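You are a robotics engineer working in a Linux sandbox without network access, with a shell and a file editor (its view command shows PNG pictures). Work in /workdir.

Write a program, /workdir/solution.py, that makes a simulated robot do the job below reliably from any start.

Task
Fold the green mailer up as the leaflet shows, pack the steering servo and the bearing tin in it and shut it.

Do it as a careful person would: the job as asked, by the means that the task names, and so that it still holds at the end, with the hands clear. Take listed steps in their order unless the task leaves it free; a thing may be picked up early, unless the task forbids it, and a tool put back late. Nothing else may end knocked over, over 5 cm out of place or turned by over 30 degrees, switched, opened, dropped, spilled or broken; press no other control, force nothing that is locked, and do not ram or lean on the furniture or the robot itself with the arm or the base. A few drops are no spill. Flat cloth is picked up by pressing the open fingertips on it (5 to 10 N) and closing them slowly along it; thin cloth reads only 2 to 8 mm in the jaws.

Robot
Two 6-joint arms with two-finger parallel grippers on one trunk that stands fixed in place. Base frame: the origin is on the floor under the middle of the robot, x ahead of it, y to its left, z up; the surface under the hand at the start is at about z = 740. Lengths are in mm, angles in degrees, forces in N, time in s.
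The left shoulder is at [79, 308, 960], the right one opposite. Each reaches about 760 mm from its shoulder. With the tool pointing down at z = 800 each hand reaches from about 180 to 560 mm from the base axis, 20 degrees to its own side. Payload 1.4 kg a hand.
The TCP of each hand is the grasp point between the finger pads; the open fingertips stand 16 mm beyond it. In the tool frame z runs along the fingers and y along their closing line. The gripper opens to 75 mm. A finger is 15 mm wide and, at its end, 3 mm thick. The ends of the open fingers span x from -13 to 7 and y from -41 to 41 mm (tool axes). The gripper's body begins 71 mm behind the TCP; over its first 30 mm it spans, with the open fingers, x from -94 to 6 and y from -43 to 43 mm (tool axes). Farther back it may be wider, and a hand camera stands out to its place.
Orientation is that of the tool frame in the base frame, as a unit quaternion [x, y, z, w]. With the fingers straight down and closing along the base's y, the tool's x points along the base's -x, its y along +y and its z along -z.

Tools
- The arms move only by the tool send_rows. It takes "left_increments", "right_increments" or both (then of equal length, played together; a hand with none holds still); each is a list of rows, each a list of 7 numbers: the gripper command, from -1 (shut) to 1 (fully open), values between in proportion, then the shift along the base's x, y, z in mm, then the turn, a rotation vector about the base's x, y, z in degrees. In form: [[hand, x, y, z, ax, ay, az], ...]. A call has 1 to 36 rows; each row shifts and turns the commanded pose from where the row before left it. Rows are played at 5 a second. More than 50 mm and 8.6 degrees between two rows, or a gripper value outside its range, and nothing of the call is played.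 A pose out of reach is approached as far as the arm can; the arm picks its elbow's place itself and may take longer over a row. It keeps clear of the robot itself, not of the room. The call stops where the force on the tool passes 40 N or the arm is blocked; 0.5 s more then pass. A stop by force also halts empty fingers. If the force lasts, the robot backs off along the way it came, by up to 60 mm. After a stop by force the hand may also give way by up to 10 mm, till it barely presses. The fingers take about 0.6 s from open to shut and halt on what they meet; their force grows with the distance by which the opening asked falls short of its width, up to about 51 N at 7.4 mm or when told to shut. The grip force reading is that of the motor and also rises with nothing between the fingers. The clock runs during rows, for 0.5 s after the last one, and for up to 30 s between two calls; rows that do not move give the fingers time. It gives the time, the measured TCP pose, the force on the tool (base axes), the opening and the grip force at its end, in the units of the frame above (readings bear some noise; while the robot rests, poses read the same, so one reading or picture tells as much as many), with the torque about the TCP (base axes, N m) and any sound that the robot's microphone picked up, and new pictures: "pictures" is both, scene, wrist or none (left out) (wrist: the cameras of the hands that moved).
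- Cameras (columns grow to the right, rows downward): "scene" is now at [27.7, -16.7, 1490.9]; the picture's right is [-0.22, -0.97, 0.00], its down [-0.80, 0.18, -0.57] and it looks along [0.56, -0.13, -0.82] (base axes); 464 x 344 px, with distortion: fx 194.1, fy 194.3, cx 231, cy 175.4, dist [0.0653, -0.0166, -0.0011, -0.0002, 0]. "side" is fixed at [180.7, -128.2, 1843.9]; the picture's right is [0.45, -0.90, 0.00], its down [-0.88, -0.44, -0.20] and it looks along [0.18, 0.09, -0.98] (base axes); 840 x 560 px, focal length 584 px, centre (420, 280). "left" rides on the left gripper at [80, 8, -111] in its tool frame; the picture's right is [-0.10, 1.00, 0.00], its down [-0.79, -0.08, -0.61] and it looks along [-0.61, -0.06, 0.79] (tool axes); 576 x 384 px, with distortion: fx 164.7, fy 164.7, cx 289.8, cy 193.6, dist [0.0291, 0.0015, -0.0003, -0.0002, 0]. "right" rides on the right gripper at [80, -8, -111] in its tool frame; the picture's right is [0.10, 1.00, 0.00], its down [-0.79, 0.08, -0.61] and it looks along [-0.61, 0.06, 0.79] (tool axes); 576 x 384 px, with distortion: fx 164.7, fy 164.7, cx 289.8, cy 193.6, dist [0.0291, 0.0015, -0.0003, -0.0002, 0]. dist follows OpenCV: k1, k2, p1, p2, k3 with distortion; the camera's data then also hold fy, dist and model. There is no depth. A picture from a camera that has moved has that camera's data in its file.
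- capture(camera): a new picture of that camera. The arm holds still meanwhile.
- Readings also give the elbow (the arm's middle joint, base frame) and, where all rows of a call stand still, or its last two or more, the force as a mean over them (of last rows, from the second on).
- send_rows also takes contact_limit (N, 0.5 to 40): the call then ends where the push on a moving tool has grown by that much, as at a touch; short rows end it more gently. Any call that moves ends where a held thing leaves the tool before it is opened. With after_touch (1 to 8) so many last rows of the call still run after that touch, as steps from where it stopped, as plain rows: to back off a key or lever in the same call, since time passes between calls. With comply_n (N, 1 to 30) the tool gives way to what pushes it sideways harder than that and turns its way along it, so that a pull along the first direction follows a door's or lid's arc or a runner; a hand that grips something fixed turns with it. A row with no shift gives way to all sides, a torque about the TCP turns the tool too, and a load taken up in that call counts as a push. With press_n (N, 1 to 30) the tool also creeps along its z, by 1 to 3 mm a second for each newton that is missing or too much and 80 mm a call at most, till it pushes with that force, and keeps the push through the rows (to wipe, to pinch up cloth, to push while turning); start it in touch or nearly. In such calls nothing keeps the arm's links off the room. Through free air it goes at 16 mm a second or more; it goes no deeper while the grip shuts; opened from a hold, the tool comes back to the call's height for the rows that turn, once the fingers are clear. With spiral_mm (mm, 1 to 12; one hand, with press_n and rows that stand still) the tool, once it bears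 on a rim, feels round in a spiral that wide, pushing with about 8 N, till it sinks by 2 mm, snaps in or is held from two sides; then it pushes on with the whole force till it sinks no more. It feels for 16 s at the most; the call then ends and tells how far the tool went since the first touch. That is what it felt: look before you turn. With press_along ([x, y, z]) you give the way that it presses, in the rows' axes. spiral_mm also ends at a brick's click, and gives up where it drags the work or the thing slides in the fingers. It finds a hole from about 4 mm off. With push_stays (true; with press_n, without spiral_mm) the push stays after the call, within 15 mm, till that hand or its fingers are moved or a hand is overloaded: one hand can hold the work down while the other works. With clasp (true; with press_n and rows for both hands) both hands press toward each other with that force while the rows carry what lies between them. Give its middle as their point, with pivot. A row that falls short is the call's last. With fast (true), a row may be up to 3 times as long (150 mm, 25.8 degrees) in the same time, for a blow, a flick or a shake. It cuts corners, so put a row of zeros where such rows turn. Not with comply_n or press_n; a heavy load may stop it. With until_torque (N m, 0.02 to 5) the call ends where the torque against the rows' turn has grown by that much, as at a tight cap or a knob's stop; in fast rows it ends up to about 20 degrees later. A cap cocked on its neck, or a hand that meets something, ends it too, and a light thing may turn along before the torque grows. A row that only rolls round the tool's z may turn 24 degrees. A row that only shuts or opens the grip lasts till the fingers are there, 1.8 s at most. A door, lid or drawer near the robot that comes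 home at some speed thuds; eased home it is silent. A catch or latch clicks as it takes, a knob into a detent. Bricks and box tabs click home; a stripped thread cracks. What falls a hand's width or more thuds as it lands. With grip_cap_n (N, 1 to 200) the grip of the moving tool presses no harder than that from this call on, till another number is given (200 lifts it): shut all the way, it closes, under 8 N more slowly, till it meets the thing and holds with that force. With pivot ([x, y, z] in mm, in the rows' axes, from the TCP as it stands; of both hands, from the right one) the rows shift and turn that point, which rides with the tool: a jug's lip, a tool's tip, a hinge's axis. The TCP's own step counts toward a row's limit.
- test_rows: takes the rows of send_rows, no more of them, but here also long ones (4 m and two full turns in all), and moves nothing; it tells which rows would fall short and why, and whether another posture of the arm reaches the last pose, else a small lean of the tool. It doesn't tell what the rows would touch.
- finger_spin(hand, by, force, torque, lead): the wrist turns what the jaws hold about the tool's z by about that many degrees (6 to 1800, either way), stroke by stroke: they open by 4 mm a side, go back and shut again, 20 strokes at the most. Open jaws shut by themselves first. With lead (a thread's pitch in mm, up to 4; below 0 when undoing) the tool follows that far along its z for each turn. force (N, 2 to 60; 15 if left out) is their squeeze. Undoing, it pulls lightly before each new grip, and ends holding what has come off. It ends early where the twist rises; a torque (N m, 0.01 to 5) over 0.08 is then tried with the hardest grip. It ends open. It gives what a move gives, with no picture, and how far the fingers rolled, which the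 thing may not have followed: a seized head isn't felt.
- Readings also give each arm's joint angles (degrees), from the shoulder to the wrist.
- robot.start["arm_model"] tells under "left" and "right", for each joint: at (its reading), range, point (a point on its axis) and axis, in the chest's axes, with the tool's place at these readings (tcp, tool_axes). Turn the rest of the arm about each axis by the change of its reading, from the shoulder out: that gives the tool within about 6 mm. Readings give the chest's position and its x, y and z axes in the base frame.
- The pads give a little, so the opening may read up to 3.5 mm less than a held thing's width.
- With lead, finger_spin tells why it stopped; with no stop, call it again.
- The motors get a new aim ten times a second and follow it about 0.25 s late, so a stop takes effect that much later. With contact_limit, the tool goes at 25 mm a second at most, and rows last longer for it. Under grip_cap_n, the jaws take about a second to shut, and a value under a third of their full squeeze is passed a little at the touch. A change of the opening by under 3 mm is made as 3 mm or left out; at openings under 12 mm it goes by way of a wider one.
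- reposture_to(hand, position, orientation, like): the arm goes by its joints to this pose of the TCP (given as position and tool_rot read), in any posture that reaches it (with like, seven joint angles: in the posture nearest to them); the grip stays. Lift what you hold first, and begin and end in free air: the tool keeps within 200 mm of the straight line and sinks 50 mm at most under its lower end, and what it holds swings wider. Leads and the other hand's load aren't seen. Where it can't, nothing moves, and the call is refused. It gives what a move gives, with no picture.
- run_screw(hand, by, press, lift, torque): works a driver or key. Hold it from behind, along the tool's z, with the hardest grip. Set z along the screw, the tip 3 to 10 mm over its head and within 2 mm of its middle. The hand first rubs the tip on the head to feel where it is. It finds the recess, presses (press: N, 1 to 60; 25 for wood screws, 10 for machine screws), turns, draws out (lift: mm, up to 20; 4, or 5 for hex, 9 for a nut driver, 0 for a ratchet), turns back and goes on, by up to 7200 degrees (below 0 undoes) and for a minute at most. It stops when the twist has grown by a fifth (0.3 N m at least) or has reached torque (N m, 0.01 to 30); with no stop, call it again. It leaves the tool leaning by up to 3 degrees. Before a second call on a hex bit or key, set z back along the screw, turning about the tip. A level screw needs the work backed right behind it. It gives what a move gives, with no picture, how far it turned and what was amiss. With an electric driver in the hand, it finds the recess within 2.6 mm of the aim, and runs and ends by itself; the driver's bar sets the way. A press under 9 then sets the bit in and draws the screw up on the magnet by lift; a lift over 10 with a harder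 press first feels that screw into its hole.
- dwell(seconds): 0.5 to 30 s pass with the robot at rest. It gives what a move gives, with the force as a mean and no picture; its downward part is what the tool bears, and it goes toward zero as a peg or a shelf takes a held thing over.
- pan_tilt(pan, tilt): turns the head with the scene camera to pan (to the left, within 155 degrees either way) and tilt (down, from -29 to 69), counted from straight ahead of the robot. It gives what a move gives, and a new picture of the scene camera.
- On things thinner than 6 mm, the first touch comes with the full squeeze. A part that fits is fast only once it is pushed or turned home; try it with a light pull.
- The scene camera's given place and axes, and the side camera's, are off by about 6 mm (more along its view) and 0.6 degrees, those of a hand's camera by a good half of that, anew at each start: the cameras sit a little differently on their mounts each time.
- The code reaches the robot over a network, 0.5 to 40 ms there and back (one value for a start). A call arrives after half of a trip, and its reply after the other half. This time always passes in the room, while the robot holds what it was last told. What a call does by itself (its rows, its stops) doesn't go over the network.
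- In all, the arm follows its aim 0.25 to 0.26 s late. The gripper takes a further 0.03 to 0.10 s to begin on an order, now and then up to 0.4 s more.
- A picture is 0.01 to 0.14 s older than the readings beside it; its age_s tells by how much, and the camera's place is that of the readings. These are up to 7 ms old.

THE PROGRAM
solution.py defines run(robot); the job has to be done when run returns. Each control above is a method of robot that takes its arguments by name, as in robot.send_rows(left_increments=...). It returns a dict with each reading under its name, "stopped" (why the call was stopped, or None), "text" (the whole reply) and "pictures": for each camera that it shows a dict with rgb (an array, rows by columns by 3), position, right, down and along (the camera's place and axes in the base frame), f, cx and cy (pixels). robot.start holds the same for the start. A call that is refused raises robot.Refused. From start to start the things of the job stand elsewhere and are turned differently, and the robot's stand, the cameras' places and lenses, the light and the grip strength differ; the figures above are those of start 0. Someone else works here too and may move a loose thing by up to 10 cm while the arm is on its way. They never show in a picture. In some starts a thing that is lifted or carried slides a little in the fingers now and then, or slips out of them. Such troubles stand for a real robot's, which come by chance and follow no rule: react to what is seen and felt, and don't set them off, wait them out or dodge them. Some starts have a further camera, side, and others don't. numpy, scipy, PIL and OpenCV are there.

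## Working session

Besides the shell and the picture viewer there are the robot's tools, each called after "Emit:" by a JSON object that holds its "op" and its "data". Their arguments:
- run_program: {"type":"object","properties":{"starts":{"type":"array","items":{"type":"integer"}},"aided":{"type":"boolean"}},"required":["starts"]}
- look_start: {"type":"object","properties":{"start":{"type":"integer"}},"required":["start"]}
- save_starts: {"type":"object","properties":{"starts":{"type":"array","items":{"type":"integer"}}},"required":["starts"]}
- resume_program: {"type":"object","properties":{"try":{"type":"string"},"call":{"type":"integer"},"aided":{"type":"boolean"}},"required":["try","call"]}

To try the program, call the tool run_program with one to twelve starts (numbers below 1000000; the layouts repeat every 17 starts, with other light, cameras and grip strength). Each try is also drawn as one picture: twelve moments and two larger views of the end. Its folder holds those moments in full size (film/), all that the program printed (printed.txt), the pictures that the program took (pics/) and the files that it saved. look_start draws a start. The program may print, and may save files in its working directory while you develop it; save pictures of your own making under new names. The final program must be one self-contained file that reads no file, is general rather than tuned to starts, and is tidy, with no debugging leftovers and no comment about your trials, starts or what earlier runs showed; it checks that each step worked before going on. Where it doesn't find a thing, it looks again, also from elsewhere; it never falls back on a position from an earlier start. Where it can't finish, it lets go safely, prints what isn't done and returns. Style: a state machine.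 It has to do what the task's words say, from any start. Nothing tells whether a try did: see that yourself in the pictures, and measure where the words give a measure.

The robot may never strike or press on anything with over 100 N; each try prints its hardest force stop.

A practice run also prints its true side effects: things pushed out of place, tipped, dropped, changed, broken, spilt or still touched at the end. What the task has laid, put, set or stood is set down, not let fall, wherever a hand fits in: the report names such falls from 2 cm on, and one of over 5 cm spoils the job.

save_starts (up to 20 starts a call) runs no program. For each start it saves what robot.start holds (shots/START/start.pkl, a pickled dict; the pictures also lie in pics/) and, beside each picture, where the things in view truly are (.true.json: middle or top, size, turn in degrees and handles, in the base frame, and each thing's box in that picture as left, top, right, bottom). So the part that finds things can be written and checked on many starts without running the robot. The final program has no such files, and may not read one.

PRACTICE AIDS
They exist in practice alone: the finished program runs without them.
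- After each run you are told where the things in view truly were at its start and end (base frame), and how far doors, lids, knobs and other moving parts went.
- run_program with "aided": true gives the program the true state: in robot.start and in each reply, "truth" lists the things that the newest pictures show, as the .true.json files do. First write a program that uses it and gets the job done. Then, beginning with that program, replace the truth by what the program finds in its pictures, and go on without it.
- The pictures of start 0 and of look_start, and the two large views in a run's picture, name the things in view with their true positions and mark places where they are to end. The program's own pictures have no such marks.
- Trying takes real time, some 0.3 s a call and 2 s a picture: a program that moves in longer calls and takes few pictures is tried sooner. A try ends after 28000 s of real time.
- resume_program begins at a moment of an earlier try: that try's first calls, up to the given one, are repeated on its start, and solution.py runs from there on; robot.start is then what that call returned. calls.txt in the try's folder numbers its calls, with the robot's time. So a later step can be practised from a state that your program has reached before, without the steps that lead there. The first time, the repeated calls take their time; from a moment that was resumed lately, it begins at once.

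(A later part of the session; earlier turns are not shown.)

```bash
cd /workdir && grep views runs/112_*/log.txt; python3 dev/mk.py final; wc solution.py; awk 'length>120' solution.py | wc -l; python3 -m pyflakes solution.py 2>&1 | head; cp solution.py old/final_113.py; cp -r src old/src_113; cat src/a_base.py src/b_card.py src/c_arm.py
```

```text
runs/112_start3002/log.txt:views 17 kept 17 miss all 0.72 kept 0.72
runs/112_start4003/log.txt:views 16 kept 16 miss all 0.64 kept 0.64
runs/112_start4006/log.txt:views 16 kept 16 miss all 0.76 kept 0.76
runs/112_start4014/log.txt:views 17 kept 17 miss all 0.86 kept 0.86
  2124  13631 108775 solution.py
0
python3.13: No module named pyflakes
"""Folds the green mailer up as its leaflet shows, packs the steering servo and the bearing tin, and shuts it.

The program keeps a model of the mailer (its place and the angle of each crease) and fits it to the pictures.
The flat blank also serves as the target that shows how the soft arms truly stand. A state machine, Job, looks
at the mailer after every step and goes on with the first thing that is still to do:

    learn         find the blank and the things; calibrate the arms and the scene camera
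    clear         put the things where the blank won't sweep over them
    slide, spin   lay the blank sideways before the robot
    crack_front, fold_front, crack_back, raise_back, shift, fold_back
                  stand the front and back walls up, and turn the lid to the back
    fold_ears     fold the four ears in
    make_side     raise each side wall, roll it over the ears and click it home
    fold_wing     fold the lid's wings
    pack          set each thing down in the box
    crack_tuck, shut
                  bend the tuck flap in and shut the lid
    recover, seek, set_upright, open_lid, press_lid
                  get back on course after trouble

Lengths are in mm, angles in degrees and forces in N.
"""
import re
from collections import Counter
from contextlib import suppress
from typing import NamedTuple

import cv2
import numpy as np
from numpy.linalg import norm
from scipy.optimize import least_squares
from scipy.spatial import cKDTree
from scipy.spatial.transform import Rotation

HANDS = ("left", "right")
EX, EY, EZ = np.eye(3)
TABLE = 740.0
FIELD = ((0, 900), (-750, 750))  # the part of the room that is searched, in x and y


def vec(*values):
    return np.array(values, float)


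def unit(v):
    return np.asarray(v, float) / norm(v)


def skew(v):
    return np.array([[0, -v[2], v[1]], [v[2], 0, -v[0]], [-v[1], v[0], 0]])


def turn(axis, degrees):
    """The matrix of a turn about an axis."""
    k, a = skew(unit(axis)), np.radians(degrees)
    return np.eye(3) + np.sin(a) * k + (1 - np.cos(a)) * k @ k


def from_rotvec(degrees):
    return Rotation.from_rotvec(np.radians(degrees)).as_matrix()


def to_rotvec(matrix):
    return np.degrees(Rotation.from_matrix(matrix).as_rotvec())


def wrap(degrees):
    return (degrees + 180) % 360 - 180


def frame(z, x):
    """Tool axes with the fingers along z and the camera's side toward x."""
    z = unit(z)
    x = unit(np.asarray(x, float) - z * np.dot(x, z))
    return np.column_stack([x, np.cross(z, x), z])


def posture(side, inward, ahead, bearing):
    """Tool axes for the left (side 1) or right (side -1) hand.

    The fingers lean inward and ahead from straight down; the camera bears from the robot's side outward."""
    z = unit([np.tan(np.radians(ahead)), -side * np.tan(np.radians(inward)), -1])
    x = turn(EZ, -side * bearing) @ -EX
    return frame(z, x - (x @ z) / (1 - z[2]) * (z - EZ))


# ------------------------------------------------------------------ the mailer
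# Its own frame: x along the base to the right, y toward the lid, z up from the table.

CARD = 3.0  # its thickness


def mirrored(half):
    return half + [(-x, y) for x, y in reversed(half)]


def build_panels():
    """name: (parent, point on the crease, crease axis, outline in the flat blank)"""
    corner = [(52.5 + 22 * np.cos(a), 248.5 + 22 * np.sin(a)) for a in np.radians([0, 22, 45, 68, 90])]
    notch = [(10.5, -113), (9.1, -107.8), (5.2, -103.9)]
    panels = {
        "base": (None, (0, 0), EX, mirrored([(90.7, -54), (90.7, 54)])),
        "front": ("base", (0, -54), -EX, mirrored([(0.1, -102.5)] + notch[::-1] + [(87.4, -113), (87.4, -54)])),
        "back": ("base", (0, 54), EX, mirrored([(87.4, 54), (87.4, 113)])),
        "lid": ("back", (0, 113), EX, mirrored([(79.2, 113), (79.2, 217.5)])),
        "tuck": ("lid", (0, 217.5), EX, mirrored([(74.5, 217.5)] + corner)),
    }
    ear = [(87.4, 57), (133, 57), (137, 61), (137, 96), (112, 110), (87.4, 111)]
    wing = [(79.2, 116), (90, 118), (102, 125.5), (115, 139), (129, 160), (129, 193), (79.2, 210.5)]
    for s, side in ((1, "R"), (-1, "L")):
        parts = {
            "outer": ("base", 90.7, [(90.7, -54.5), (149.9, -54.5), (149.9, 54.5), (90.7, 54.5)]),
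            "top": ("outer" + side, 149.9, [(149.9, -51), (156.6, -51), (156.6, 51), (149.9, 51)]),
            "inner": ("top" + side, 156.6, [(156.6, -51), (214, -48), (214, 48), (156.6, 51)]),
            "front_ear": ("front", 87.4, [(x, -y) for x, y in reversed(ear)]),
            "back_ear": ("back", 87.4, ear),
            "wing": ("lid", 79.2, wing),
        }
        for name, (parent, x, outline) in parts.items():
            panels[name + side] = (parent, (s * x, 0), -s * EY, [(s * a, b) for a, b in outline[::s]])
    return panels


PANELS = build_panels()
NAMES = list(PANELS)
CREASES = NAMES[1:]
LOCKED = dict(outer=89.6, top=81, inner=99, front_ear=89.5, back_ear=89.5)  # a finished side
CREASE_LENGTHS = dict(front=175, back=175, lid=158, front_ear=54, back_ear=54)


def lineage(name):
    """The creases that lie between the base and a panel."""
    return [] if name == "base" else lineage(PANELS[name][0]) + [name]


def sample_outline(outline, pitch):
    """Points along an outline and the direction of the edge at each."""
    points, tangents = [], []
    for a, b in zip(outline, outline[1:] + outline[:1]):
        a, b = vec(*a, 0), vec(*b, 0)
        n = max(1, round(norm(b - a) / pitch))
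        points += [a + (b - a) * (i + 0.5) / n for i in range(n)]
        tangents += [unit(b - a)] * n
    return np.array(points), np.array(tangents)


def fine_outline(outline):
    """An outline with its long edges divided, so that they can bend in a distorted picture."""
    points = []
    for a, b in zip(outline, outline[1:] + outline[:1]):
        n = int(np.hypot(b[0] - a[0], b[1] - a[1]) // 25) + 1
        points += list(np.linspace(vec(*a, 0), vec(*b, 0), n, endpoint=False))
    return np.array(points)


EDGES = {name: sample_outline(panel[3], 4.0) for name, panel in PANELS.items()}
OUTLINES = {name: fine_outline(panel[3]) for name, panel in PANELS.items()}


class Mailer:
    """Where the mailer lies and how far each crease is folded. Tipped, it rests on its back wall, not its base."""

    def __init__(self, origin, yaw, angles=None, tipped=False):
        self.origin, self.yaw, self.tipped = np.array(origin, float), float(yaw), tipped
        self.angles = dict(angles or dict.fromkeys(CREASES, 0.0))

    def copy(self, **angles):
        return Mailer(self.origin, self.yaw, {**self.angles, **angles}, self.tipped)

    def moved(self, x, y, yaw):
        return Mailer(self.origin + vec(x, y, 0), self.yaw + yaw, self.angles, self.tipped)

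    def roll(self, side):
        """Takes the wall of side L or R to be finished."""
        self.angles.update({name + side: angle for name, angle in LOCKED.items()}, front=89, back=89)

    def gap(self, other):
        """About how far the card moves from this place to the other's."""
        return norm(other.origin - self.origin) + 2 * abs(other.yaw - self.yaw)

    def is_raised(self, panel):
        return abs(self.angles[panel]) > 3 or sum(self.angles[name] for name in lineage(panel)) > 20

    @property
    def axes(self):
        return turn(EZ, self.yaw)

    def to_world(self, point):
        return np.asarray(point, float) @ self.axes.T + self.origin

    def to_own(self, point):
        return (np.asarray(point, float) - self.origin) @ self.axes

    def placements(self):
        """For each panel the rotation and shift that take the flat blank to the world."""
        tilt, heel = turn(-EX, self.angles["back"] * self.tipped), vec(*PANELS["back"][1], CARD / 2)
        placed = {"base": (self.axes @ tilt, self.to_world(heel - tilt @ heel))}
        for name in CREASES:
            parent, point, axis, _ = PANELS[name]
            rot, shift = placed[parent]
            fold, pivot = turn(axis, self.angles[name]), vec(*point, CARD / 2)
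            placed[name] = (rot @ fold, shift + rot @ (pivot - fold @ pivot))
        return placed

    def point(self, panel, x, y, z=0):
        """Where a point of the flat blank is now."""
        rot, shift = self.placements()[panel]
        return rot @ vec(x, y, z) + shift

    def normal(self, panel):
        """The way that a panel's inner face looks."""
        return self.placements()[panel][0][:, 2]

    def crease(self, name):
        """A point on the crease and the axis that it folds about."""
        parent, point, axis, _ = PANELS[name]
        rot, shift = self.placements()[parent]
        return rot @ vec(*point, CARD / 2) + shift, rot @ axis

    def cloud(self):
        """Points all over the card."""
        rims = [EDGES[name][0][::2] @ rot.T + shift for name, (rot, shift) in self.placements().items()]
        return np.vstack([rim.mean(0) + share * (rim - rim.mean(0)) for rim in rims for share in (1, 0.75, 0.5, 0.2)])

    def outlines(self):
        return [(OUTLINES[name] + CARD / 2 * EZ) @ rot.T + shift for name, (rot, shift) in self.placements().items()]


# ------------------------------------------------------------------ the arms

JOINTS = [0, 1, 3, 4, 5, 6]  # the readings that belong to joints that move
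SOFTNESS = np.degrees(1 / vec(80, 80, 80, 15, 15, 10))  # degrees that a motor gives for each N m
FLEX = vec(0.04, 0.04, 0.04, 0.6, 0.5, 0.6)  # and the joint beyond the motor
DEADBAND = vec(0.33, 1.05, 0.7, 0.7, 0.74, 0.58)  # degrees that a joint trails by friction
JITTER = vec(0.12, 0.18, 0.22, 0.25, 0.25, 0.5)  # misses too small to mend
BACKLASH = vec(0.2, 0.08, 0.04, 0.07, 0.07, 0.09)
JOINT_PACE = 18  # degrees a row that a joint keeps up with
TIP = vec(-1, 0, 16)  # midway between the fingertips, in the tool frame
CAMERA = vec(87, 0, -136)  # the middle of the hand camera's housing, from TIP
WRIST = vec(-43, 0, -256)
STAND, STAND_TOP = 170, 895  # how far ahead the robot's own stand reaches, and how high with some margin
SIDE = 500  # how far to its side a hand goes of its own accord; the table may end at a wall
# Balls, from TIP, that cover a finger and the hand's body: x, y, z and radius.
FINGER = np.array([(0, 2, -4, 7), (-6, 3, -16, 13), (-14, 5, -31, 15),
                   (-36, 7, -46, 15), (-5, 7, -50, 14), (-66, 10, -62, 15)])
PALM = np.array([(x, y, -85, 24) for x in (-75, -43, -11) for y in (-27, 27)]
                + [(-43, 0, -130, 35), (35, 0, -142, 18), (*CAMERA, 33)])

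# How an arm truly stands: joint offsets, sag of joints 2, 4 and 5, shift and tilt of the
# shoulder, shift and turn of the hand's camera. What is expected, and how far it may be off.
ERRORS_EXPECTED = vec(*[0] * 6, 0.07, 0.35, -0.45, 0, 0, 0, 0, -0.2, *[0] * 6)
ERRORS_SPREAD = vec(1, 1, 1, 4, 3, 4, 0.03, 0.2, 0.2, 20, 4, 4, 0.15, 0.2, 3, 3, 3, 0.3, 0.3, 0.3)


def turns(axis, degrees):
    """The matrices of many turns about one unit axis."""
    k, a = skew(axis), np.radians(degrees)[:, None, None]
    return np.eye(3) + np.sin(a) * k + (1 - np.cos(a)) * (k @ k)


class Arm:
    """Kinematics of one arm. Joint angles come as rows; poses are those of TIP."""

    def __init__(self, hand, start):
        model, chest = start["arm_model"][hand], vec(*start["chest position"])
        self.hand = hand
        self.at = vec(*model["at"])[JOINTS]
        self.limits = np.array(model["range"])[JOINTS]
        self.points = np.array(model["point"])[JOINTS] + chest
        self.axes = [unit(a) for a in np.array(model["axis"])[JOINTS]]
        self.tool = Rotation.from_matrix(np.transpose(model["tool_axes"])).as_matrix()
        self.tip = model["tcp"] + chest + self.tool @ TIP
        tip, axes = self.read_pose(start)
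        camera = View(start["pictures"][hand])
        self.mount = axes.T @ (camera.position - tip), axes.T @ camera.axes
        self.errors = ERRORS_EXPECTED.copy()

    def read_pose(self, reply):
        axes = Rotation.from_quat(reply[self.hand + "_tool_rot"]).as_matrix()
        return reply[self.hand + "_position"] + axes @ TIP, axes

    def chain(self, q):
        """Tip, tool axes, and each joint's place and axis for an arm without errors."""
        rot, shift = np.tile(np.eye(3), (len(q), 1, 1)), np.zeros((len(q), 3))
        places, axes = [], []
        for point, axis, angle in zip(self.points, self.axes, (q - self.at).T):
            places.append(rot @ point + shift)
            axes.append(rot @ axis)
            rot = rot @ turns(axis, angle)
            shift = places[-1] - rot @ point
        return rot @ self.tip + shift, rot @ self.tool, np.stack(places, 1), np.stack(axes, 1)

    def unchain(self, tips, tools):
        """Joint angles for poses of an arm without errors, and the room left to the joints' ends."""
        q = np.tile(vec(0, 35, 85, 55, 90, 0), (len(tips), 1))
        out = tips - 150 * tools[:, :, 2] - self.points[0]
        q[:, 0] = np.degrees(np.arctan2(out[:, 1], out[:, 0])) * self.axes[0][2]
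        for _ in range(60):
            tip, tool, places, axes = self.chain(q)
            miss = np.hstack([tips - tip, 200 * np.radians(to_rotvec(tools @ tool.transpose(0, 2, 1)))])
            if abs(miss).max() < 0.01:
                break
            jac = np.concatenate([np.cross(axes, tip[:, None] - places), 200 * axes], 2)
            normal = jac @ jac.transpose(0, 2, 1) + 25 * np.eye(6)
            step = np.degrees(np.linalg.solve(normal, jac @ miss[..., None]))[..., 0]
            q += step / np.maximum(1, abs(step).max(1, keepdims=True) / 20)
        q[:, 5] = wrap(q[:, 5])
        room = np.minimum(q - self.limits[:, 0], self.limits[:, 1] - q).min(1)
        return q, np.where(abs(miss).max(1) < 0.5, room, -99)

    def sag(self, q):
        """How far the arm's own weight bends each joint."""
        tip, tool, places, axes = self.chain(q)
        middles = np.concatenate([(places[:, 1:5] + places[:, 2:]) / 2, (tip + tool @ vec(-40, 0, -106))[:, None]], 1)
        weights = vec(1.5, 1, 0.45, 0.4, 0.7)[:, None] * -9.81e-3 * EZ
        bent = np.zeros_like(q)
        for j, give in zip((1, 3, 4), self.errors[6:9]):
            moment = np.cross(middles[:, j - 1:] - places[:, j, None], weights[j - 1:]).sum(1)
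            bent[:, j] = give * (moment * axes[:, j]).sum(1)
        return bent

    def shoulder(self):
        tilt = from_rotvec([*self.errors[12:14], 0])
        return tilt, self.errors[9:12] + self.points[0] - tilt @ self.points[0]

    def pose(self, q):
        """Where the hand truly is at these motor angles."""
        tip, tool, _, _ = self.chain(q + self.errors[:6] + self.sag(q))
        tilt, shift = self.shoulder()
        return tip @ tilt.T + shift, tilt @ tool

    def camera(self, q):
        """Where the hand's camera truly is at these motor angles."""
        tip, tool = self.pose(q)
        return tip + tool @ (self.mount[0] + self.errors[14:17]), tool @ from_rotvec(self.errors[17:]) @ self.mount[1]

    def solve(self, tips, tools):
        """Motor angles that truly put the hand at these poses, and the room left to the joints' ends."""
        tilt, shift = self.shoulder()
        q, room = self.unchain((np.array(tips) - shift) @ tilt, tilt.T @ np.array(tools))
        q = q - self.errors[:6] - self.sag(q)
        return q, np.where(room > -99, np.minimum(q - self.limits[:, 0], self.limits[:, 1] - q).min(1), room)

    def balls(self, q, openings):
        """Middles and radii of balls that cover the hand and the forearm, in all of these postures."""
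        (tips, tools), places = self.pose(q), self.chain(q)[2]
        fingers = [(FINGER[:, :3] + openings[:, None, None] / 2 * EY) * vec(1, s, 1) for s in (1, -1)]
        own = np.concatenate([*fingers, np.tile(PALM[:, :3], (len(q), 1, 1))], 1)
        forearm = np.linspace(places[:, 3], places[:, 2], 6, axis=1)
        middles = np.concatenate([tips[:, None] + own @ tools.transpose(0, 2, 1), places[:, 4:], forearm], 1)
        return middles.reshape(-1, 3), np.tile(np.r_[FINGER[:, 3], FINGER[:, 3], PALM[:, 3], 36, 32, [44] * 6], len(q))

    def torques(self, q, loads):
        """What each joint has to exert, in N m, for the tip to exert these forces and moments."""
        tip, _, places, axes = self.chain(q)
        return (np.concatenate([np.cross(axes, tip[:, None] - places), axes], 2) @ loads[..., None])[..., 0] / 1000
```

Emit:
{"op": "run_program", "data": {"starts": [5001,5002,5003,5004,5005,5006,5007,5008,5009,5010,5011,5012]}}

```text
start 5001: the program ran to its end; ended at 1156 s after 514 calls; force stops 0; side effects: none; picture: runs/113_start5001/film.png
truly, at the start (base frame, mm): green mailer middle [306.0, 51.0, 741.0], turned -63.0 degrees; steering servo middle [428.0, 345.0, 750.0], turned -89.0 degrees; green mailer inside top [310.0, 52.0, 743.0], turned -63.0 degrees; bearing tin middle [385.0, -256.0, 748.0], turned -71.0 degrees; green mailer right front ear middle [285.0, -86.0, 741.0], turned to -0.0 degrees (shut 90.0, open 0.0); green mailer right wall top middle [377.0, -86.0, 741.0], turned to 0.0 degrees (shut 90.0, open 0.0); green mailer right outer wall middle [362.0, -56.0, 741.0], turned to -0.0 degrees (shut 90.0, open 0.0); green mailer right inner wall middle [392.0, -114.0, 741.0], turned to 0.0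 degrees (shut 90.0, open 0.0); green mailer front wall middle [232.0, 12.0, 741.0], turned to 0.0 degrees (shut 90.0, open 0.0); green mailer right back ear middle [430.0, -10.0, 741.0], turned to 0.0 degrees (shut 90.0, open 0.0); green mailer back wall middle [380.0, 89.0, 741.0], turned to -0.0 degrees (shut 90.0, open 0.0); green mailer right lid wing middle [500.0, 37.0, 741.0], turned to 0.0 degrees (shut 90.0, open 0.0); green mailer left front ear middle [182.0, 111.0, 741.0], turned to -0.0 degrees (shut 90.0, open 0.0); green mailer lid middle [453.0, 127.0, 741.0], turned to -0.0 degrees (shut 90.0, open 0.0); green mailer left outer wall middle [251.0, 157.0, 741.0], turned to -0.0 degrees (shut 90.0, open 0.0); green mailer left back ear middle [328.0, 187.0, 741.0], turned to 0.0 degrees (shut 90.0, open 0.0)
truly, at the end (base frame, mm): green mailer middle [393.0, 19.0, 741.0], turned -103.0 degrees; steering servo middle [408.0, 48.0, 753.0], turned -12.0 degrees; green mailer inside top [397.0, 18.0, 743.0], turned -103.0 degrees; green mailer left front ear middle [383.0, 111.0, 770.0], turned to 89.5 degrees (shut 90.0, open 0.0); green mailer left wall top middle [412.0, 104.0, 801.0], turned to 84.1 degrees (shut 90.0, open 0.0); green mailer left outer wall middle [413.0, 107.0, 771.0], turned to 89.6 degrees (shut 90.0, open 0.0); green mailer right wall top middle [373.0, -67.0, 801.0], turned to 80.1 degrees (shut 90.0, open 0.0); green mailer left inner wall middle [412.0, 100.0, 772.0], turned to 95.2 degrees (shut 90.0, open 0.0); green mailer left lid wing middle [411.0, 94.0, 777.0], turned to 95.6 degrees (shut 90.0, open 0.0); green mailer right outer wall middle [373.0, -70.0, 771.0], turned to 89.6 degrees (shut 90.0, open 0.0);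 green mailer right front ear middle [344.0, -60.0, 770.0], turned to 89.5 degrees (shut 90.0, open 0.0); green mailer right inner wall middle [374.0, -63.0, 773.0], turned to 99.1 degrees (shut 90.0, open 0.0); green mailer right back ear middle [402.0, -73.0, 769.0], turned to 89.5 degrees (shut 90.0, open 0.0); green mailer right lid wing middle [376.0, -58.0, 777.0], turned to 93.1 degrees (shut 90.0, open 0.0); green mailer left back ear middle [441.0, 97.0, 769.0], turned to 89.5 degrees (shut 90.0, open 0.0)
truly, parts that move: green mailer right front ear turns from 90 (shut) to 0 (open) degrees: -0 at the start, -14.2 to 139.1 on the way, 89.5 at the end; green mailer right wall top turns from 90 (shut) to 0 (open) degrees: 0 at the start, -0.1 to 90.5 on the way, 80.1 at the end; green mailer right outer wall turns from 90 (shut) to 0 (open) degrees: -0 at the start, -0 to 90.4 on the way, 89.6 at the end; green mailer right inner wall turns from 90 (shut) to 0 (open) degrees: 0 at the start, 0 to 113.2 on the way, 99.1 at the end; green mailer front wall turns from 90 (shut) to 0 (open) degrees: 0 at the start, 0 to 141.7 on the way, 89.3 at the end; green mailer right back ear turns from 90 (shut) to 0 (open) degrees: 0 at the start, -10 to 140.2 on the way, 89.5 at the end; green mailer back wall turns from 90 (shut) to 0 (open) degrees: -0 at the start, -0 to 91.3 on the way, 91.2 at the end; green mailer right lid wing turns from 90 (shut) to 0 (open) degrees: 0 at the start, 0 to 155.9 on the way, 93.1 at the end
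The mailer is folded, packed and shut.

start 5002: the program ran to its end; ended at 1173 s after 534 calls; force stops 0; side effects: none; picture: runs/113_start5002/film.png
truly, at the start (base frame, mm): green mailer middle [408.0, -49.0, 741.0], turned -134.0 degrees; steering servo middle [515.0, 273.0, 750.0], turned -80.0 degrees; green mailer inside top [411.0, -52.0, 743.0], turned -134.0 degrees; bearing tin middle [532.0, -377.0, 748.0], turned -70.0 degrees; green mailer right back ear middle [390.0, -186.0, 741.0], turned to 0.0 degrees (shut 90.0, open 0.0); green mailer right outer wall middle [324.0, -136.0, 741.0], turned to -0.0 degrees (shut 90.0, open 0.0); green mailer right wall top middle [302.0, -159.0, 741.0], turned to -0.0 degrees (shut 90.0, open 0.0); green mailer right inner wall middle [279.0, -182.0, 741.0], turned to 0.0 degrees (shut 90.0, open 0.0); green mailer front wall middle [349.0, 9.0, 741.0], turned to 0.0 degrees (shut 90.0, open 0.0); green mailer left front ear middle [427.0, 88.0, 741.0], turned to -0.0 degrees (shut 90.0, open 0.0); green mailer back wall middle [468.0, -107.0, 741.0], turned to -0.0 degrees (shut 90.0, open 0.0); green mailer right front ear middle [272.0, -72.0, 741.0], turned to -0.0 degrees (shut 90.0, open 0.0); green mailer right lid wing middle [457.0, -237.0, 741.0], turned to 0.0 degrees (shut 90.0, open 0.0); green mailer lid middle [527.0, -164.0, 741.0], turned to -0.0 degrees (shut 90.0, open 0.0); green mailer left outer wall middle [492.0, 37.0, 741.0], turned to -0.0 degrees (shut 90.0, open 0.0); green mailer left wall top middle [515.0, 61.0, 741.0], turned to 0.0 degrees (shut 90.0, open 0.0)
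truly, at the end (base frame, mm): green mailer middle [401.0, 14.0, 741.0], turned -102.0 degrees; steering servo middle [415.0, 43.0, 753.0], turned -6.0 degrees; green mailer inside top [405.0, 13.0, 743.0], turned -102.0 degrees; bearing tin middle [399.0, -17.0, 751.0], turned -85.0 degrees; green mailer left front ear middle [389.0, 106.0, 770.0], turned to 89.5 degrees (shut 90.0, open 0.0); green mailer left wall top middle [419.0, 100.0, 801.0], turned to 85.4 degrees (shut 90.0, open 0.0); green mailer left outer wall middle [419.0, 103.0, 771.0], turned to 89.5 degrees (shut 90.0, open 0.0); green mailer right wall top middle [383.0, -72.0, 801.0], turned to 79.0 degrees (shut 90.0, open 0.0); green mailer left inner wall middle [418.0, 96.0, 772.0], turned to 93.9 degrees (shut 90.0, open 0.0); green mailer left lid wing middle [417.0, 89.0, 777.0], turned to 96.3 degrees (shut 90.0, open 0.0); green mailer right outer wall middle [382.0, -75.0, 771.0], turned to 89.6 degrees (shut 90.0, open 0.0); green mailer right front ear middle [353.0, -66.0, 770.0], turned to 89.5 degrees (shut 90.0, open 0.0); green mailer right inner wall middle [383.0, -68.0, 773.0], turned to 100.2 degrees (shut 90.0, open 0.0); green mailer left back ear middle [448.0, 93.0, 769.0], turned to 89.5 degrees (shut 90.0, open 0.0); green mailer right back ear middle [412.0, -78.0, 769.0], turned to 89.5 degrees (shut 90.0, open 0.0)
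truly, parts that move: green mailer right back ear turns from 90 (shut) to 0 (open) degrees: 0 at the start, -10 to 136.5 on the way, 89.5 at the end; green mailer right outer wall turns from 90 (shut) to 0 (open) degrees: -0 at the start, -0.3 to 90.4 on the way, 89.6 at the end; green mailer right wall top turns from 90 (shut) to 0 (open) degrees: -0 at the start, -4.4 to 80.6 on the way, 79 at the end; green mailer right inner wall turns from 90 (shut) to 0 (open) degrees: 0 at the start, -0.5 to 111.8 on the way, 100.2 at the end; green mailer front wall turns from 90 (shut) to 0 (open) degrees: 0 at the start, 0 to 142.5 on the way, 89.3 at the end; green mailer left front ear turns from 90 (shut) to 0 (open) degrees: -0 at the start, -17 to 145 on the way, 89.5 at the end; green mailer back wall turns from 90 (shut) to 0 (open) degrees: -0 at the start, -0.2 to 91.3 on the way, 91.1 at the end; green mailer right front ear turns from 90 (shut) to 0 (open) degrees: -0 at the start, -17 to 144.9 on the way, 89.5 at the end
The mailer is folded, packed and shut.

start 5003: the program ran to its end; ended at 1263 s after 579 calls; force stops 0; side effects: none; picture: runs/113_start5003/film.png
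truly, at the start (base frame, mm): green mailer middle [265.0, 93.0, 741.0], turned -96.0 degrees; steering servo middle [334.0, 384.0, 750.0], turned -64.0 degrees; green mailer inside top [269.0, 93.0, 743.0], turned -96.0 degrees; bearing tin middle [353.0, -258.0, 748.0], turned -113.0 degrees; green mailer right outer wall middle [252.0, -26.0, 741.0], turned to -0.0 degrees (shut 90.0, open 0.0); green mailer right wall top middle [249.0, -59.0, 741.0], turned to 0.0 degrees (shut 90.0, open 0.0); green mailer right inner wall middle [245.0, -91.0, 741.0], turned to 0.0 degrees (shut 90.0, open 0.0); green mailer right back ear middle [335.0, -26.0, 741.0], turned to 0.0 degrees (shut 90.0, open 0.0); green mailer right front ear middle [171.0, -9.0, 741.0], turned to -0.0 degrees (shut 90.0, open 0.0); green mailer left back ear middle [358.0, 195.0, 741.0], turned to 0.0 degrees (shut 90.0, open 0.0); green mailer back wall middle [348.0, 85.0, 741.0], turned to -0.0 degrees (shut 90.0, open 0.0); green mailer left outer wall middle [277.0, 213.0, 741.0], turned to -0.0 degrees (shut 90.0, open 0.0); green mailer left wall top middle [281.0, 246.0, 741.0], turned to 0.0 degrees (shut 90.0, open 0.0); green mailer right lid wing middle [419.0, -24.0, 741.0], turned to 0.0 degrees (shut 90.0, open 0.0); green mailer left inner wall middle [284.0, 278.0, 741.0], turned to 0.0 degrees (shut 90.0, open 0.0); green mailer front wall middle [182.0, 102.0, 741.0], turned to 0.0 degrees (shut 90.0, open 0.0)
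truly, at the end (base frame, mm): green mailer middle [395.0, 12.0, 741.0], turned -100.0 degrees; steering servo middle [408.0, 43.0, 753.0], turned -3.0 degrees; green mailer left front ear middle [380.0, 103.0, 770.0], turned to 89.5 degrees (shut 90.0, open 0.0); green mailer left wall top middle [410.0, 98.0, 801.0], turned to 84.5 degrees (shut 90.0, open 0.0); blue phase lead middle [604.0, 467.0, 750.0]; orange phase lead middle [603.0, -409.0, 750.0]; green mailer right wall top middle [381.0, -75.0, 801.0], turned to 81.9 degrees (shut 90.0, open 0.0); green mailer left outer wall middle [411.0, 101.0, 771.0], turned to 89.5 degrees (shut 90.0, open 0.0); green mailer left inner wall middle [409.0, 94.0, 772.0], turned to 94.7 degrees (shut 90.0, open 0.0); green mailer left lid wing middle [409.0, 89.0, 777.0], turned to 93.3 degrees (shut 90.0, open 0.0); green mailer right front ear middle [350.0, -70.0, 770.0], turned to 89.5 degrees (shut 90.0, open 0.0); yellow phase lead middle [603.0, 557.0, 750.0]; green mailer right outer wall middle [380.0, -78.0, 771.0], turned to 89.6 degrees (shut 90.0, open 0.0); green mailer right inner wall middle [381.0, -71.0, 772.0], turned to 97.4 degrees (shut 90.0, open 0.0); green mailer right lid wing middle [383.0, -65.0, 777.0], turned to 94.7 degrees (shut 90.0, open 0.0); green mailer right back ear middle [410.0, -80.0, 769.0], turned to 89.5 degrees (shut 90.0, open 0.0)
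truly, parts that move: green mailer right outer wall turns from 90 (shut) to 0 (open) degrees: -0 at the start, -1.3 to 90.4 on the way, 89.6 at the end; green mailer right wall top turns from 90 (shut) to 0 (open) degrees: 0 at the start, -2.5 to 91.5 on the way, 81.9 at the end; green mailer right inner wall turns from 90 (shut) to 0 (open) degrees: 0 at the start, -0.5 to 111.4 on the way, 97.4 at the end; green mailer right back ear turns from 90 (shut) to 0 (open) degrees: 0 at the start, -11.6 to 138.5 on the way, 89.5 at the end; green mailer right front ear turns from 90 (shut) to 0 (open) degrees: -0 at the start, -14.3 to 140.7 on the way, 89.5 at the end; green mailer left back ear turns from 90 (shut) to 0 (open) degrees: 0 at the start, -0.6 to 142.8 on the way, 89.5 at the end; green mailer back wall turns from 90 (shut) to 0 (open) degrees: -0 at the start, -0.1 to 91.3 on the way, 91.2 at the end; green mailer left outer wall turns from 90 (shut) to 0 (open) degrees: -0 at the start, -0 to 90.4 on the way, 89.5 at the end
The mailer is folded, packed and shut.

start 5004: the program ran to its end; ended at 1178 s after 536 calls; force stops 0; side effects: none; picture: runs/113_start5004/film.png
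truly, at the start (base frame, mm): green mailer middle [451.0, -69.0, 741.0], turned -84.0 degrees; steering servo middle [493.0, 266.0, 750.0], turned -95.0 degrees; green mailer inside top [455.0, -68.0, 743.0], turned -84.0 degrees; bearing tin middle [521.0, -368.0, 748.0], turned -95.0 degrees; green mailer right inner wall middle [471.0, -253.0, 741.0], turned to 0.0 degrees (shut 90.0, open 0.0); green mailer right front ear middle [381.0, -188.0, 741.0], turned to -0.0 degrees (shut 90.0, open 0.0); green mailer right wall top middle [468.0, -221.0, 741.0], turned to 0.0 degrees (shut 90.0, open 0.0); green mailer left inner wall middle [432.0, 116.0, 741.0], turned to 0.0 degrees (shut 90.0, open 0.0); green mailer right outer wall middle [464.0, -189.0, 741.0], turned to -0.0 degrees (shut 90.0, open 0.0)
truly, at the end (base frame, mm): green mailer middle [384.0, 7.0, 741.0], turned -100.0 degrees; steering servo middle [396.0, 37.0, 753.0], turned 172.0 degrees; green mailer inside top [388.0, 6.0, 743.0], turned -100.0 degrees; bearing tin middle [383.0, -21.0, 751.0], turned -138.0 degrees; green mailer right wall top middle [368.0, -79.0, 801.0], turned to 82.0 degrees (shut 90.0, open 0.0); green mailer left front ear middle [369.0, 99.0, 770.0], turned to 89.5 degrees (shut 90.0, open 0.0); green mailer left wall top middle [399.0, 93.0, 801.0], turned to 83.3 degrees (shut 90.0, open 0.0); green mailer right outer wall middle [368.0, -82.0, 771.0], turned to 89.6 degrees (shut 90.0, open 0.0); green mailer right front ear middle [338.0, -74.0, 770.0], turned to 89.5 degrees (shut 90.0, open 0.0); green mailer left outer wall middle [400.0, 97.0, 771.0], turned to 89.6 degrees (shut 90.0, open 0.0); green mailer right inner wall middle [369.0, -75.0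, 772.0], turned to 97.2 degrees (shut 90.0, open 0.0); green mailer right lid wing middle [371.0, -70.0, 777.0], turned to 94.5 degrees (shut 90.0, open 0.0); green mailer right back ear middle [398.0, -84.0, 769.0], turned to 89.5 degrees (shut 90.0, open 0.0); green mailer left inner wall middle [399.0, 90.0, 772.0], turned to 95.9 degrees (shut 90.0, open 0.0); green mailer left lid wing middle [398.0, 84.0, 777.0], turned to 92.8 degrees (shut 90.0, open 0.0); green mailer left back ear middle [429.0, 88.0, 769.0], turned to 89.5 degrees (shut 90.0, open 0.0)
truly, parts that move: green mailer right inner wall turns from 90 (shut) to 0 (open) degrees: 0 at the start, 0 to 112 on the way, 97.2 at the end; green mailer right front ear turns from 90 (shut) to 0 (open) degrees: -0 at the start, -19.2 to 142.5 on the way, 89.5 at the end; green mailer right wall top turns from 90 (shut) to 0 (open) degrees: 0 at the start, 0 to 90.4 on the way, 82 at the end; green mailer left inner wall turns from 90 (shut) to 0 (open) degrees: 0 at the start, -0.5 to 111.5 on the way, 95.9 at the end; green mailer right outer wall turns from 90 (shut) to 0 (open) degrees: -0 at the start, -0 to 90.4 on the way, 89.6 at the end; green mailer front wall turns from 90 (shut) to 0 (open) degrees: 0 at the start, 0 to 143.2 on the way, 89.2 at the end; green mailer left front ear turns from 90 (shut) to 0 (open) degrees: -0 at the start, -19.2 to 144.3 on the way, 89.5 at the end; green mailer left outer wall turns from 90 (shut) to 0 (open) degrees: -0 at the start, -0 to 90.4 on the way, 89.6 at the end
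shut: the tuck flap hasn't followed the fingers
The mailer is folded, packed and shut.

start 5005: the program ran to its end; ended at 1066 s after 469 calls; force stops 0; side effects: none; picture: runs/113_start5005/film.png
truly, at the start (base frame, mm): green mailer middle [460.0, 140.0, 741.0], turned -36.0 degrees; steering servo middle [474.0, 420.0, 750.0], turned -112.0 degrees; green mailer inside top [463.0, 143.0, 743.0], turned -36.0 degrees; bearing tin middle [490.0, -228.0, 748.0], turned -78.0 degrees; green mailer left lid wing middle [475.0, 333.0, 741.0], turned to 0.0 degrees (shut 90.0, open 0.0); green mailer left inner wall middle [309.0, 248.0, 741.0], turned to 0.0 degrees (shut 90.0, open 0.0); green mailer left back ear middle [418.0, 271.0, 741.0], turned to 0.0 degrees (shut 90.0, open 0.0); green mailer left wall top middle [336.0, 229.0, 741.0], turned to 0.0 degrees (shut 90.0, open 0.0); green mailer left outer wall middle [362.0, 210.0, 741.0], turned to -0.0 degrees (shut 90.0, open 0.0)
truly, at the end (base frame, mm): green mailer middle [392.0, 6.0, 741.0], turned -102.0 degrees; steering servo middle [401.0, 32.0, 753.0], turned 171.0 degrees; green mailer inside top [396.0, 5.0, 743.0], turned -102.0 degrees; bearing tin middle [389.0, -24.0, 751.0], turned -88.0 degrees; green mailer right wall top middle [374.0, -80.0, 801.0], turned to 81.1 degrees (shut 90.0, open 0.0); green mailer left front ear middle [379.0, 98.0, 770.0], turned to 89.5 degrees (shut 90.0, open 0.0); green mailer left wall top middle [409.0, 92.0, 801.0], turned to 84.1 degrees (shut 90.0, open 0.0); green mailer right outer wall middle [373.0, -83.0, 771.0], turned to 89.6 degrees (shut 90.0, open 0.0); green mailer right front ear middle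 [344.0, -74.0, 770.0], turned to 89.5 degrees (shut 90.0, open 0.0); green mailer left outer wall middle [410.0, 95.0, 771.0], turned to 89.6 degrees (shut 90.0, open 0.0); green mailer right inner wall middle [375.0, -76.0, 773.0], turned to 98.1 degrees (shut 90.0, open 0.0); green mailer left inner wall middle [409.0, 88.0, 772.0], turned to 95.2 degrees (shut 90.0, open 0.0); green mailer right lid wing middle [377.0, -71.0, 777.0], turned to 93.0 degrees (shut 90.0, open 0.0); green mailer right back ear middle [403.0, -86.0, 769.0], turned to 89.5 degrees (shut 90.0, open 0.0); green mailer left lid wing middle [408.0, 81.0, 777.0], turned to 95.8 degrees (shut 90.0, open 0.0)
truly, parts that move: green mailer left lid wing turns from 90 (shut) to 0 (open) degrees: 0 at the start, 0 to 160.2 on the way, 95.8 at the end; green mailer left inner wall turns from 90 (shut) to 0 (open) degrees: 0 at the start, -0.3 to 111 on the way, 95.2 at the end; green mailer left back ear turns from 90 (shut) to 0 (open) degrees: 0 at the start, -1 to 138.8 on the way, 89.5 at the end; green mailer left wall top turns from 90 (shut) to 0 (open) degrees: 0 at the start, -1 to 99.3 on the way, 84.1 at the end; green mailer left outer wall turns from 90 (shut) to 0 (open) degrees: -0 at the start, -6.5 to 90.4 on the way, 89.6 at the end; green mailer left front ear turns from 90 (shut) to 0 (open) degrees: -0 at the start, -15.1 to 145.8 on the way, 89.5 at the end; green mailer back wall turns from 90 (shut) to 0 (open) degrees: -0 at the start, -0.2 to 91.3 on the way, 91.2 at the end; green mailer lid turns from 90 (shut) to 0 (open) degrees: -0 at the start, -4.5 to 91.3 on the way, 91.3 at the end
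The mailer is folded, packed and shut.

start 5006: the program ran to its end; ended at 1130 s after 515 calls; force stops 0; side effects: none; picture: runs/113_start5006/film.png
truly, at the start (base frame, mm): green mailer middle [407.0, -181.0, 741.0], turned -108.0 degrees; steering servo middle [484.0, 186.0, 750.0], turned -83.0 degrees; green mailer inside top [410.0, -183.0, 743.0], turned -108.0 degrees; bearing tin middle [458.0, -413.0, 748.0], turned -96.0 degrees; green mailer right wall top middle [360.0, -328.0, 741.0], turned to 0.0 degrees (shut 90.0, open 0.0); green mailer right outer wall middle [370.0, -296.0, 741.0], turned to -0.0 degrees (shut 90.0, open 0.0); green mailer right front ear middle [295.0, -263.0, 741.0], turned to -0.0 degrees (shut 90.0, open 0.0); green mailer right inner wall middle [351.0, -358.0, 741.0], turned to 0.0 degrees (shut 90.0, open 0.0); green mailer right back ear middle [451.0, -312.0, 741.0], turned to 0.0 degrees (shut 90.0, open 0.0); green mailer front wall middle [327.0, -156.0, 741.0], turned to 0.0 degrees (shut 90.0, open 0.0); green mailer back wall middle [486.0, -206.0, 741.0], turned to -0.0 degrees (shut 90.0, open 0.0); green mailer right lid wing middle [534.0, -328.0, 741.0], turned to 0.0 degrees (shut 90.0, open 0.0); green mailer lid middle [564.0, -231.0, 741.0], turned to -0.0 degrees (shut 90.0, open 0.0); green mailer left front ear middle [362.0, -51.0, 741.0], turned to -0.0 degrees (shut 90.0, open 0.0); green mailer left outer wall middle [443.0, -66.0, 741.0], turned to -0.0 degrees (shut 90.0, open 0.0); green mailer left back ear middle [518.0, -100.0, 741.0], turned to 0.0 degrees (shut 90.0, open 0.0)
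truly, at the end (base frame, mm): green mailer middle [387.0, 2.0, 741.0], turned -107.0 degrees; steering servo middle [402.0, 32.0, 753.0], turned -14.0 degrees; green mailer inside top [391.0, 1.0, 743.0], turned -107.0 degrees; bearing tin middle [386.0, -26.0, 751.0], turned -115.0 degrees; green mailer right wall top middle [361.0, -82.0, 801.0], turned to 83.1 degrees (shut 90.0, open 0.0); green mailer left front ear middle [384.0, 95.0, 770.0], turned to 89.5 degrees (shut 90.0, open 0.0); green mailer left wall top middle [413.0, 86.0, 801.0], turned to 83.4 degrees (shut 90.0, open 0.0); green mailer right outer wall middle [360.0, -85.0, 771.0], turned to 89.6 degrees (shut 90.0, open 0.0); green mailer right front ear middle [332.0, -72.0, 770.0], turned to 89.5 degrees (shut 90.0, open 0.0); green mailer right back ear middle [389.0, -90.0, 769.0], turned to 89.5 degrees (shut 90.0, open 0.0); green mailer right inner wall middle [362.0, -78.0, 772.0], turned to 96.2 degrees (shut 90.0, open 0.0); green mailer left outer wall middle [414.0, 89.0, 771.0], turned to 89.6 degrees (shut 90.0, open 0.0); green mailer right lid wing middle [364.0, -73.0, 777.0], turned to 92.4 degrees (shut 90.0, open 0.0); green mailer left inner wall middle [412.0, 82.0, 772.0], turned to 95.9 degrees (shut 90.0, open 0.0); green mailer left lid wing middle [411.0, 78.0, 777.0], turned to 89.0 degrees (shut 90.0, open 0.0)
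truly, parts that move: green mailer right wall top turns from 90 (shut) to 0 (open) degrees: 0 at the start, -7.6 to 90.7 on the way, 83.1 at the end; green mailer right outer wall turns from 90 (shut) to 0 (open) degrees: -0 at the start, -0.4 to 90.4 on the way, 89.6 at the end; green mailer right front ear turns from 90 (shut) to 0 (open) degrees: -0 at the start, -14.6 to 141.3 on the way, 89.5 at the end; green mailer right inner wall turns from 90 (shut) to 0 (open) degrees: 0 at the start, -0.5 to 111.2 on the way, 96.2 at the end; green mailer right back ear turns from 90 (shut) to 0 (open) degrees: 0 at the start, -11.5 to 138.9 on the way, 89.5 at the end; green mailer front wall turns from 90 (shut) to 0 (open) degrees: 0 at the start, 0 to 141.9 on the way, 89.2 at the end; green mailer back wall turns from 90 (shut) to 0 (open) degrees: -0 at the start, -0 to 91.3 on the way, 91.2 at the end; green mailer right lid wing turns from 90 (shut) to 0 (open) degrees: 0 at the start, 0 to 157.3 on the way, 92.4 at the end
The mailer is folded, packed and shut.

start 5007: the program ran to its end; ended at 1207 s after 539 calls; force stops 0; side effects: none; picture: runs/113_start5007/film.png
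truly, at the start (base frame, mm): green mailer middle [479.0, 57.0, 741.0], turned -84.0 degrees; steering servo middle [495.0, 321.0, 750.0], turned -89.0 degrees; green mailer inside top [483.0, 58.0, 743.0], turned -84.0 degrees; bearing tin middle [527.0, -296.0, 748.0], turned -124.0 degrees; green mailer left inner wall middle [459.0, 242.0, 741.0], turned to 0.0 degrees (shut 90.0, open 0.0); green mailer left wall top middle [462.0, 210.0, 741.0], turned to 0.0 degrees (shut 90.0, open 0.0)
truly, at the end (base frame, mm): green mailer middle [392.0, 7.0, 741.0], turned -98.0 degrees; steering servo middle [403.0, 37.0, 753.0], turned -3.0 degrees; green mailer inside top [396.0, 7.0, 743.0], turned -98.0 degrees; bearing tin middle [393.0, -21.0, 751.0], turned -134.0 degrees; green mailer right wall top middle [380.0, -80.0, 801.0], turned to 81.1 degrees (shut 90.0, open 0.0); green mailer left front ear middle [373.0, 98.0, 770.0], turned to 89.5 degrees (shut 90.0, open 0.0); green mailer left wall top middle [404.0, 94.0, 801.0], turned to 83.9 degrees (shut 90.0, open 0.0); green mailer right front ear middle [350.0, -76.0, 770.0], turned to 89.5 degrees (shut 90.0, open 0.0); green mailer right outer wall middle [380.0, -83.0, 771.0], turned to 89.6 degrees (shut 90.0, open 0.0); green mailer left outer wall middle [404.0, 97.0, 771.0], turned to 89.6 degrees (shut 90.0, open 0.0); green mailer right inner wall middle [381.0, -76.0, 773.0], turned to 98.1 degrees (shut 90.0, open 0.0); green mailer left inner wall middle [403.0, 90.0, 772.0], turned to 95.3 degrees (shut 90.0, open 0.0); green mailer right lid wing middle [382.0, -70.0, 777.0], turned to 93.8 degrees (shut 90.0, open 0.0); green mailer left lid wing middle [403.0, 85.0, 777.0], turned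 to 92.5 degrees (shut 90.0, open 0.0); green mailer right back ear middle [410.0, -84.0, 769.0], turned to 89.5 degrees (shut 90.0, open 0.0)
truly, parts that move: green mailer left inner wall turns from 90 (shut) to 0 (open) degrees: 0 at the start, -0.4 to 109.8 on the way, 95.3 at the end; green mailer left wall top turns from 90 (shut) to 0 (open) degrees: 0 at the start, -1 to 98.8 on the way, 83.9 at the end; green mailer left front ear turns from 90 (shut) to 0 (open) degrees: -0 at the start, -18.1 to 143.6 on the way, 89.5 at the end; green mailer left outer wall turns from 90 (shut) to 0 (open) degrees: -0 at the start, -6 to 90.4 on the way, 89.6 at the end; green mailer front wall turns from 90 (shut) to 0 (open) degrees: 0 at the start, 0 to 142.8 on the way, 89.3 at the end; green mailer right front ear turns from 90 (shut) to 0 (open) degrees: -0 at the start, -18.1 to 143.5 on the way, 89.5 at the end; green mailer left back ear turns from 90 (shut) to 0 (open) degrees: 0 at the start, -1 to 140.3 on the way, 89.5 at the end; green mailer back wall turns from 90 (shut) to 0 (open) degrees: -0 at the start, -0.1 to 91.3 on the way, 91.2 at the end
The mailer is folded, packed and shut.

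start 5008: the program ran to its end; ended at 1264 s after 590 calls; force stops 0; side effects: none; picture: runs/113_start5008/film.png
truly, at the start (base frame, mm): green mailer middle [473.0, -131.0, 741.0], turned -64.0 degrees; steering servo middle [536.0, 174.0, 750.0], turned -95.0 degrees; green mailer inside top [477.0, -129.0, 743.0], turned -64.0 degrees; bearing tin middle [562.0, -459.0, 748.0], turned -107.0 degrees; green mailer right front ear middle [449.0, -267.0, 741.0], turned to -0.0 degrees (shut 90.0, open 0.0); green mailer left inner wall middle [391.0, 36.0, 741.0], turned to 0.0 degrees (shut 90.0, open 0.0); green mailer right inner wall middle [555.0, -297.0, 741.0], turned to 0.0 degrees (shut 90.0, open 0.0)
truly, at the end (base frame, mm): green mailer middle [399.0, 9.0, 741.0], turned -98.0 degrees; steering servo middle [419.0, 48.0, 753.0], turned -6.0 degrees; green mailer inside top [403.0, 9.0, 743.0], turned -98.0 degrees; bearing tin middle [393.0, -5.0, 751.0], turned -125.0 degrees; green mailer left front ear middle [380.0, 100.0, 770.0], turned to 89.5 degrees (shut 90.0, open 0.0); green mailer left wall top middle [410.0, 96.0, 801.0], turned to 83.4 degrees (shut 90.0, open 0.0); green mailer left outer wall middle [411.0, 100.0, 771.0], turned to 89.6 degrees (shut 90.0, open 0.0); green mailer right wall top middle [387.0, -78.0, 801.0], turned to 81.1 degrees (shut 90.0, open 0.0); green mailer left inner wall middle [410.0, 92.0, 772.0], turned to 95.9 degrees (shut 90.0, open 0.0); green mailer left lid wing middle [410.0, 87.0, 777.0], turned to 92.9 degrees (shut 90.0, open 0.0); green mailer right front ear middle [356.0, -73.0, 770.0], turned to 89.5 degrees (shut 90.0, open 0.0); green mailer right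 outer wall middle [386.0, -81.0, 771.0], turned to 89.6 degrees (shut 90.0, open 0.0); green mailer right inner wall middle [387.0, -74.0, 773.0], turned to 98.1 degrees (shut 90.0, open 0.0); green mailer left back ear middle [440.0, 92.0, 769.0], turned to 89.5 degrees (shut 90.0, open 0.0); green mailer right lid wing middle [389.0, -68.0, 777.0], turned to 93.5 degrees (shut 90.0, open 0.0); green mailer right back ear middle [416.0, -81.0, 769.0], turned to 89.5 degrees (shut 90.0, open 0.0)
truly, parts that move: green mailer right front ear turns from 90 (shut) to 0 (open) degrees: -0 at the start, -12.4 to 141.1 on the way, 89.5 at the end; green mailer left inner wall turns from 90 (shut) to 0 (open) degrees: 0 at the start, -2.4 to 110.1 on the way, 95.9 at the end; green mailer right inner wall turns from 90 (shut) to 0 (open) degrees: 0 at the start, 0 to 111.4 on the way, 98.1 at the end; green mailer front wall turns from 90 (shut) to 0 (open) degrees: 0 at the start, 0 to 140.8 on the way, 89.2 at the end; green mailer right wall top turns from 90 (shut) to 0 (open) degrees: 0 at the start, -0.1 to 91.2 on the way, 81.1 at the end; green mailer right outer wall turns from 90 (shut) to 0 (open) degrees: -0 at the start, -0 to 90.4 on the way, 89.6 at the end; green mailer left front ear turns from 90 (shut) to 0 (open) degrees: -0 at the start, -12.4 to 144.5 on the way, 89.5 at the end; green mailer left wall top turns from 90 (shut) to 0 (open) degrees: 0 at the start, -3.9 to 98.8 on the way, 83.4 at the end
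shut: the tuck flap hasn't followed the fingers
shut: the tuck flap isn't pinched by its face
shut: the tuck flap hasn't followed the fingers
The mailer is folded, packed and shut.

start 5009: the program ran to its end; ended at 1230 s after 561 calls; force stops 0; side effects: none; picture: runs/113_start5009/film.png
truly, at the start (base frame, mm): green mailer middle [440.0, 125.0, 741.0], turned -70.0 degrees; steering servo middle [480.0, 342.0, 750.0], turned -82.0 degrees; green mailer inside top [443.0, 126.0, 743.0], turned -70.0 degrees; bearing tin middle [436.0, -275.0, 748.0], turned -84.0 degrees; green mailer left inner wall middle [377.0, 300.0, 741.0], turned to 0.0 degrees (shut 90.0, open 0.0); green mailer left wall top middle [388.0, 269.0, 741.0], turned to 0.0 degrees (shut 90.0, open 0.0); orange phase lead middle [703.0, -408.0, 750.0]; green mailer left outer wall middle [399.0, 238.0, 741.0], turned to -0.0 degrees (shut 90.0, open 0.0); green mailer left front ear middle [325.0, 202.0, 741.0], turned to -0.0 degrees (shut 90.0, open 0.0); green mailer left back ear middle [479.0, 257.0, 741.0], turned to 0.0 degrees (shut 90.0, open 0.0); second lead board middle [728.0, -409.0, 743.0], turned -90.0 degrees
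truly, at the end (base frame, mm): green mailer middle [388.0, 10.0, 741.0], turned -99.0 degrees; steering servo middle [399.0, 34.0, 753.0], turned -8.0 degrees; green mailer inside top [392.0, 9.0, 743.0], turned -99.0 degrees; bearing tin middle [389.0, -20.0, 751.0], turned -92.0 degrees; green mailer left front ear middle [371.0, 101.0, 770.0], turned to 89.5 degrees (shut 90.0, open 0.0); green mailer left wall top middle [402.0, 96.0, 801.0], turned to 83.5 degrees (shut 90.0, open 0.0); green mailer left outer wall middle [402.0, 100.0, 771.0], turned to 89.6 degrees (shut 90.0, open 0.0); green mailer right wall top middle [375.0, -77.0, 801.0], turned to 80.0 degrees (shut 90.0, open 0.0); green mailer left inner wall middle [401.0, 92.0, 772.0], turned to 95.7 degrees (shut 90.0, open 0.0); green mailer left lid wing middle [401.0, 86.0, 777.0], turned to 94.4 degrees (shut 90.0, open 0.0); green mailer right front ear middle [344.0, -72.0, 770.0], turned to 89.5 degrees (shut 90.0, open 0.0); green mailer right outer wall middle [374.0, -80.0, 771.0], turned to 89.6 degrees (shut 90.0, open 0.0); green mailer left back ear middle [431.0, 92.0, 769.0], turned to 89.5 degrees (shut 90.0, open 0.0); green mailer right inner wall middle [375.0, -73.0, 773.0], turned to 99.2 degrees (shut 90.0, open 0.0); green mailer right lid wing middle [377.0, -69.0, 777.0], turned to 91.3 degrees (shut 90.0, open 0.0); green mailer right back ear middle [404.0, -82.0, 769.0], turned to 89.5 degrees (shut 90.0, open 0.0)
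truly, parts that move: green mailer left inner wall turns from 90 (shut) to 0 (open) degrees: 0 at the start, -0.6 to 107.8 on the way, 95.7 at the end; green mailer left wall top turns from 90 (shut) to 0 (open) degrees: 0 at the start, -6.7 to 98.7 on the way, 83.5 at the end; green mailer left outer wall turns from 90 (shut) to 0 (open) degrees: -0 at the start, -0 to 90.4 on the way, 89.6 at the end; green mailer left front ear turns from 90 (shut) to 0 (open) degrees: -0 at the start, -19.4 to 146.5 on the way, 89.5 at the end; green mailer left back ear turns from 90 (shut) to 0 (open) degrees: 0 at the start, -0.9 to 140.4 on the way, 89.5 at the end; green mailer left lid wing turns from 90 (shut) to 0 (open) degrees: 0 at the start, 0 to 158 on the way, 94.4 at the end; green mailer front wall turns from 90 (shut) to 0 (open) degrees: 0 at the start, 0 to 143.3 on the way, 89.3 at the end; green mailer back wall turns from 90 (shut) to 0 (open) degrees: -0 at the start, -0 to 91.3 on the way, 91.2 at the end
The mailer is folded, packed and shut.

start 5010: the program ran to its end; ended at 1311 s after 594 calls; force stops 0; side effects: none; picture: runs/113_start5010/film.png
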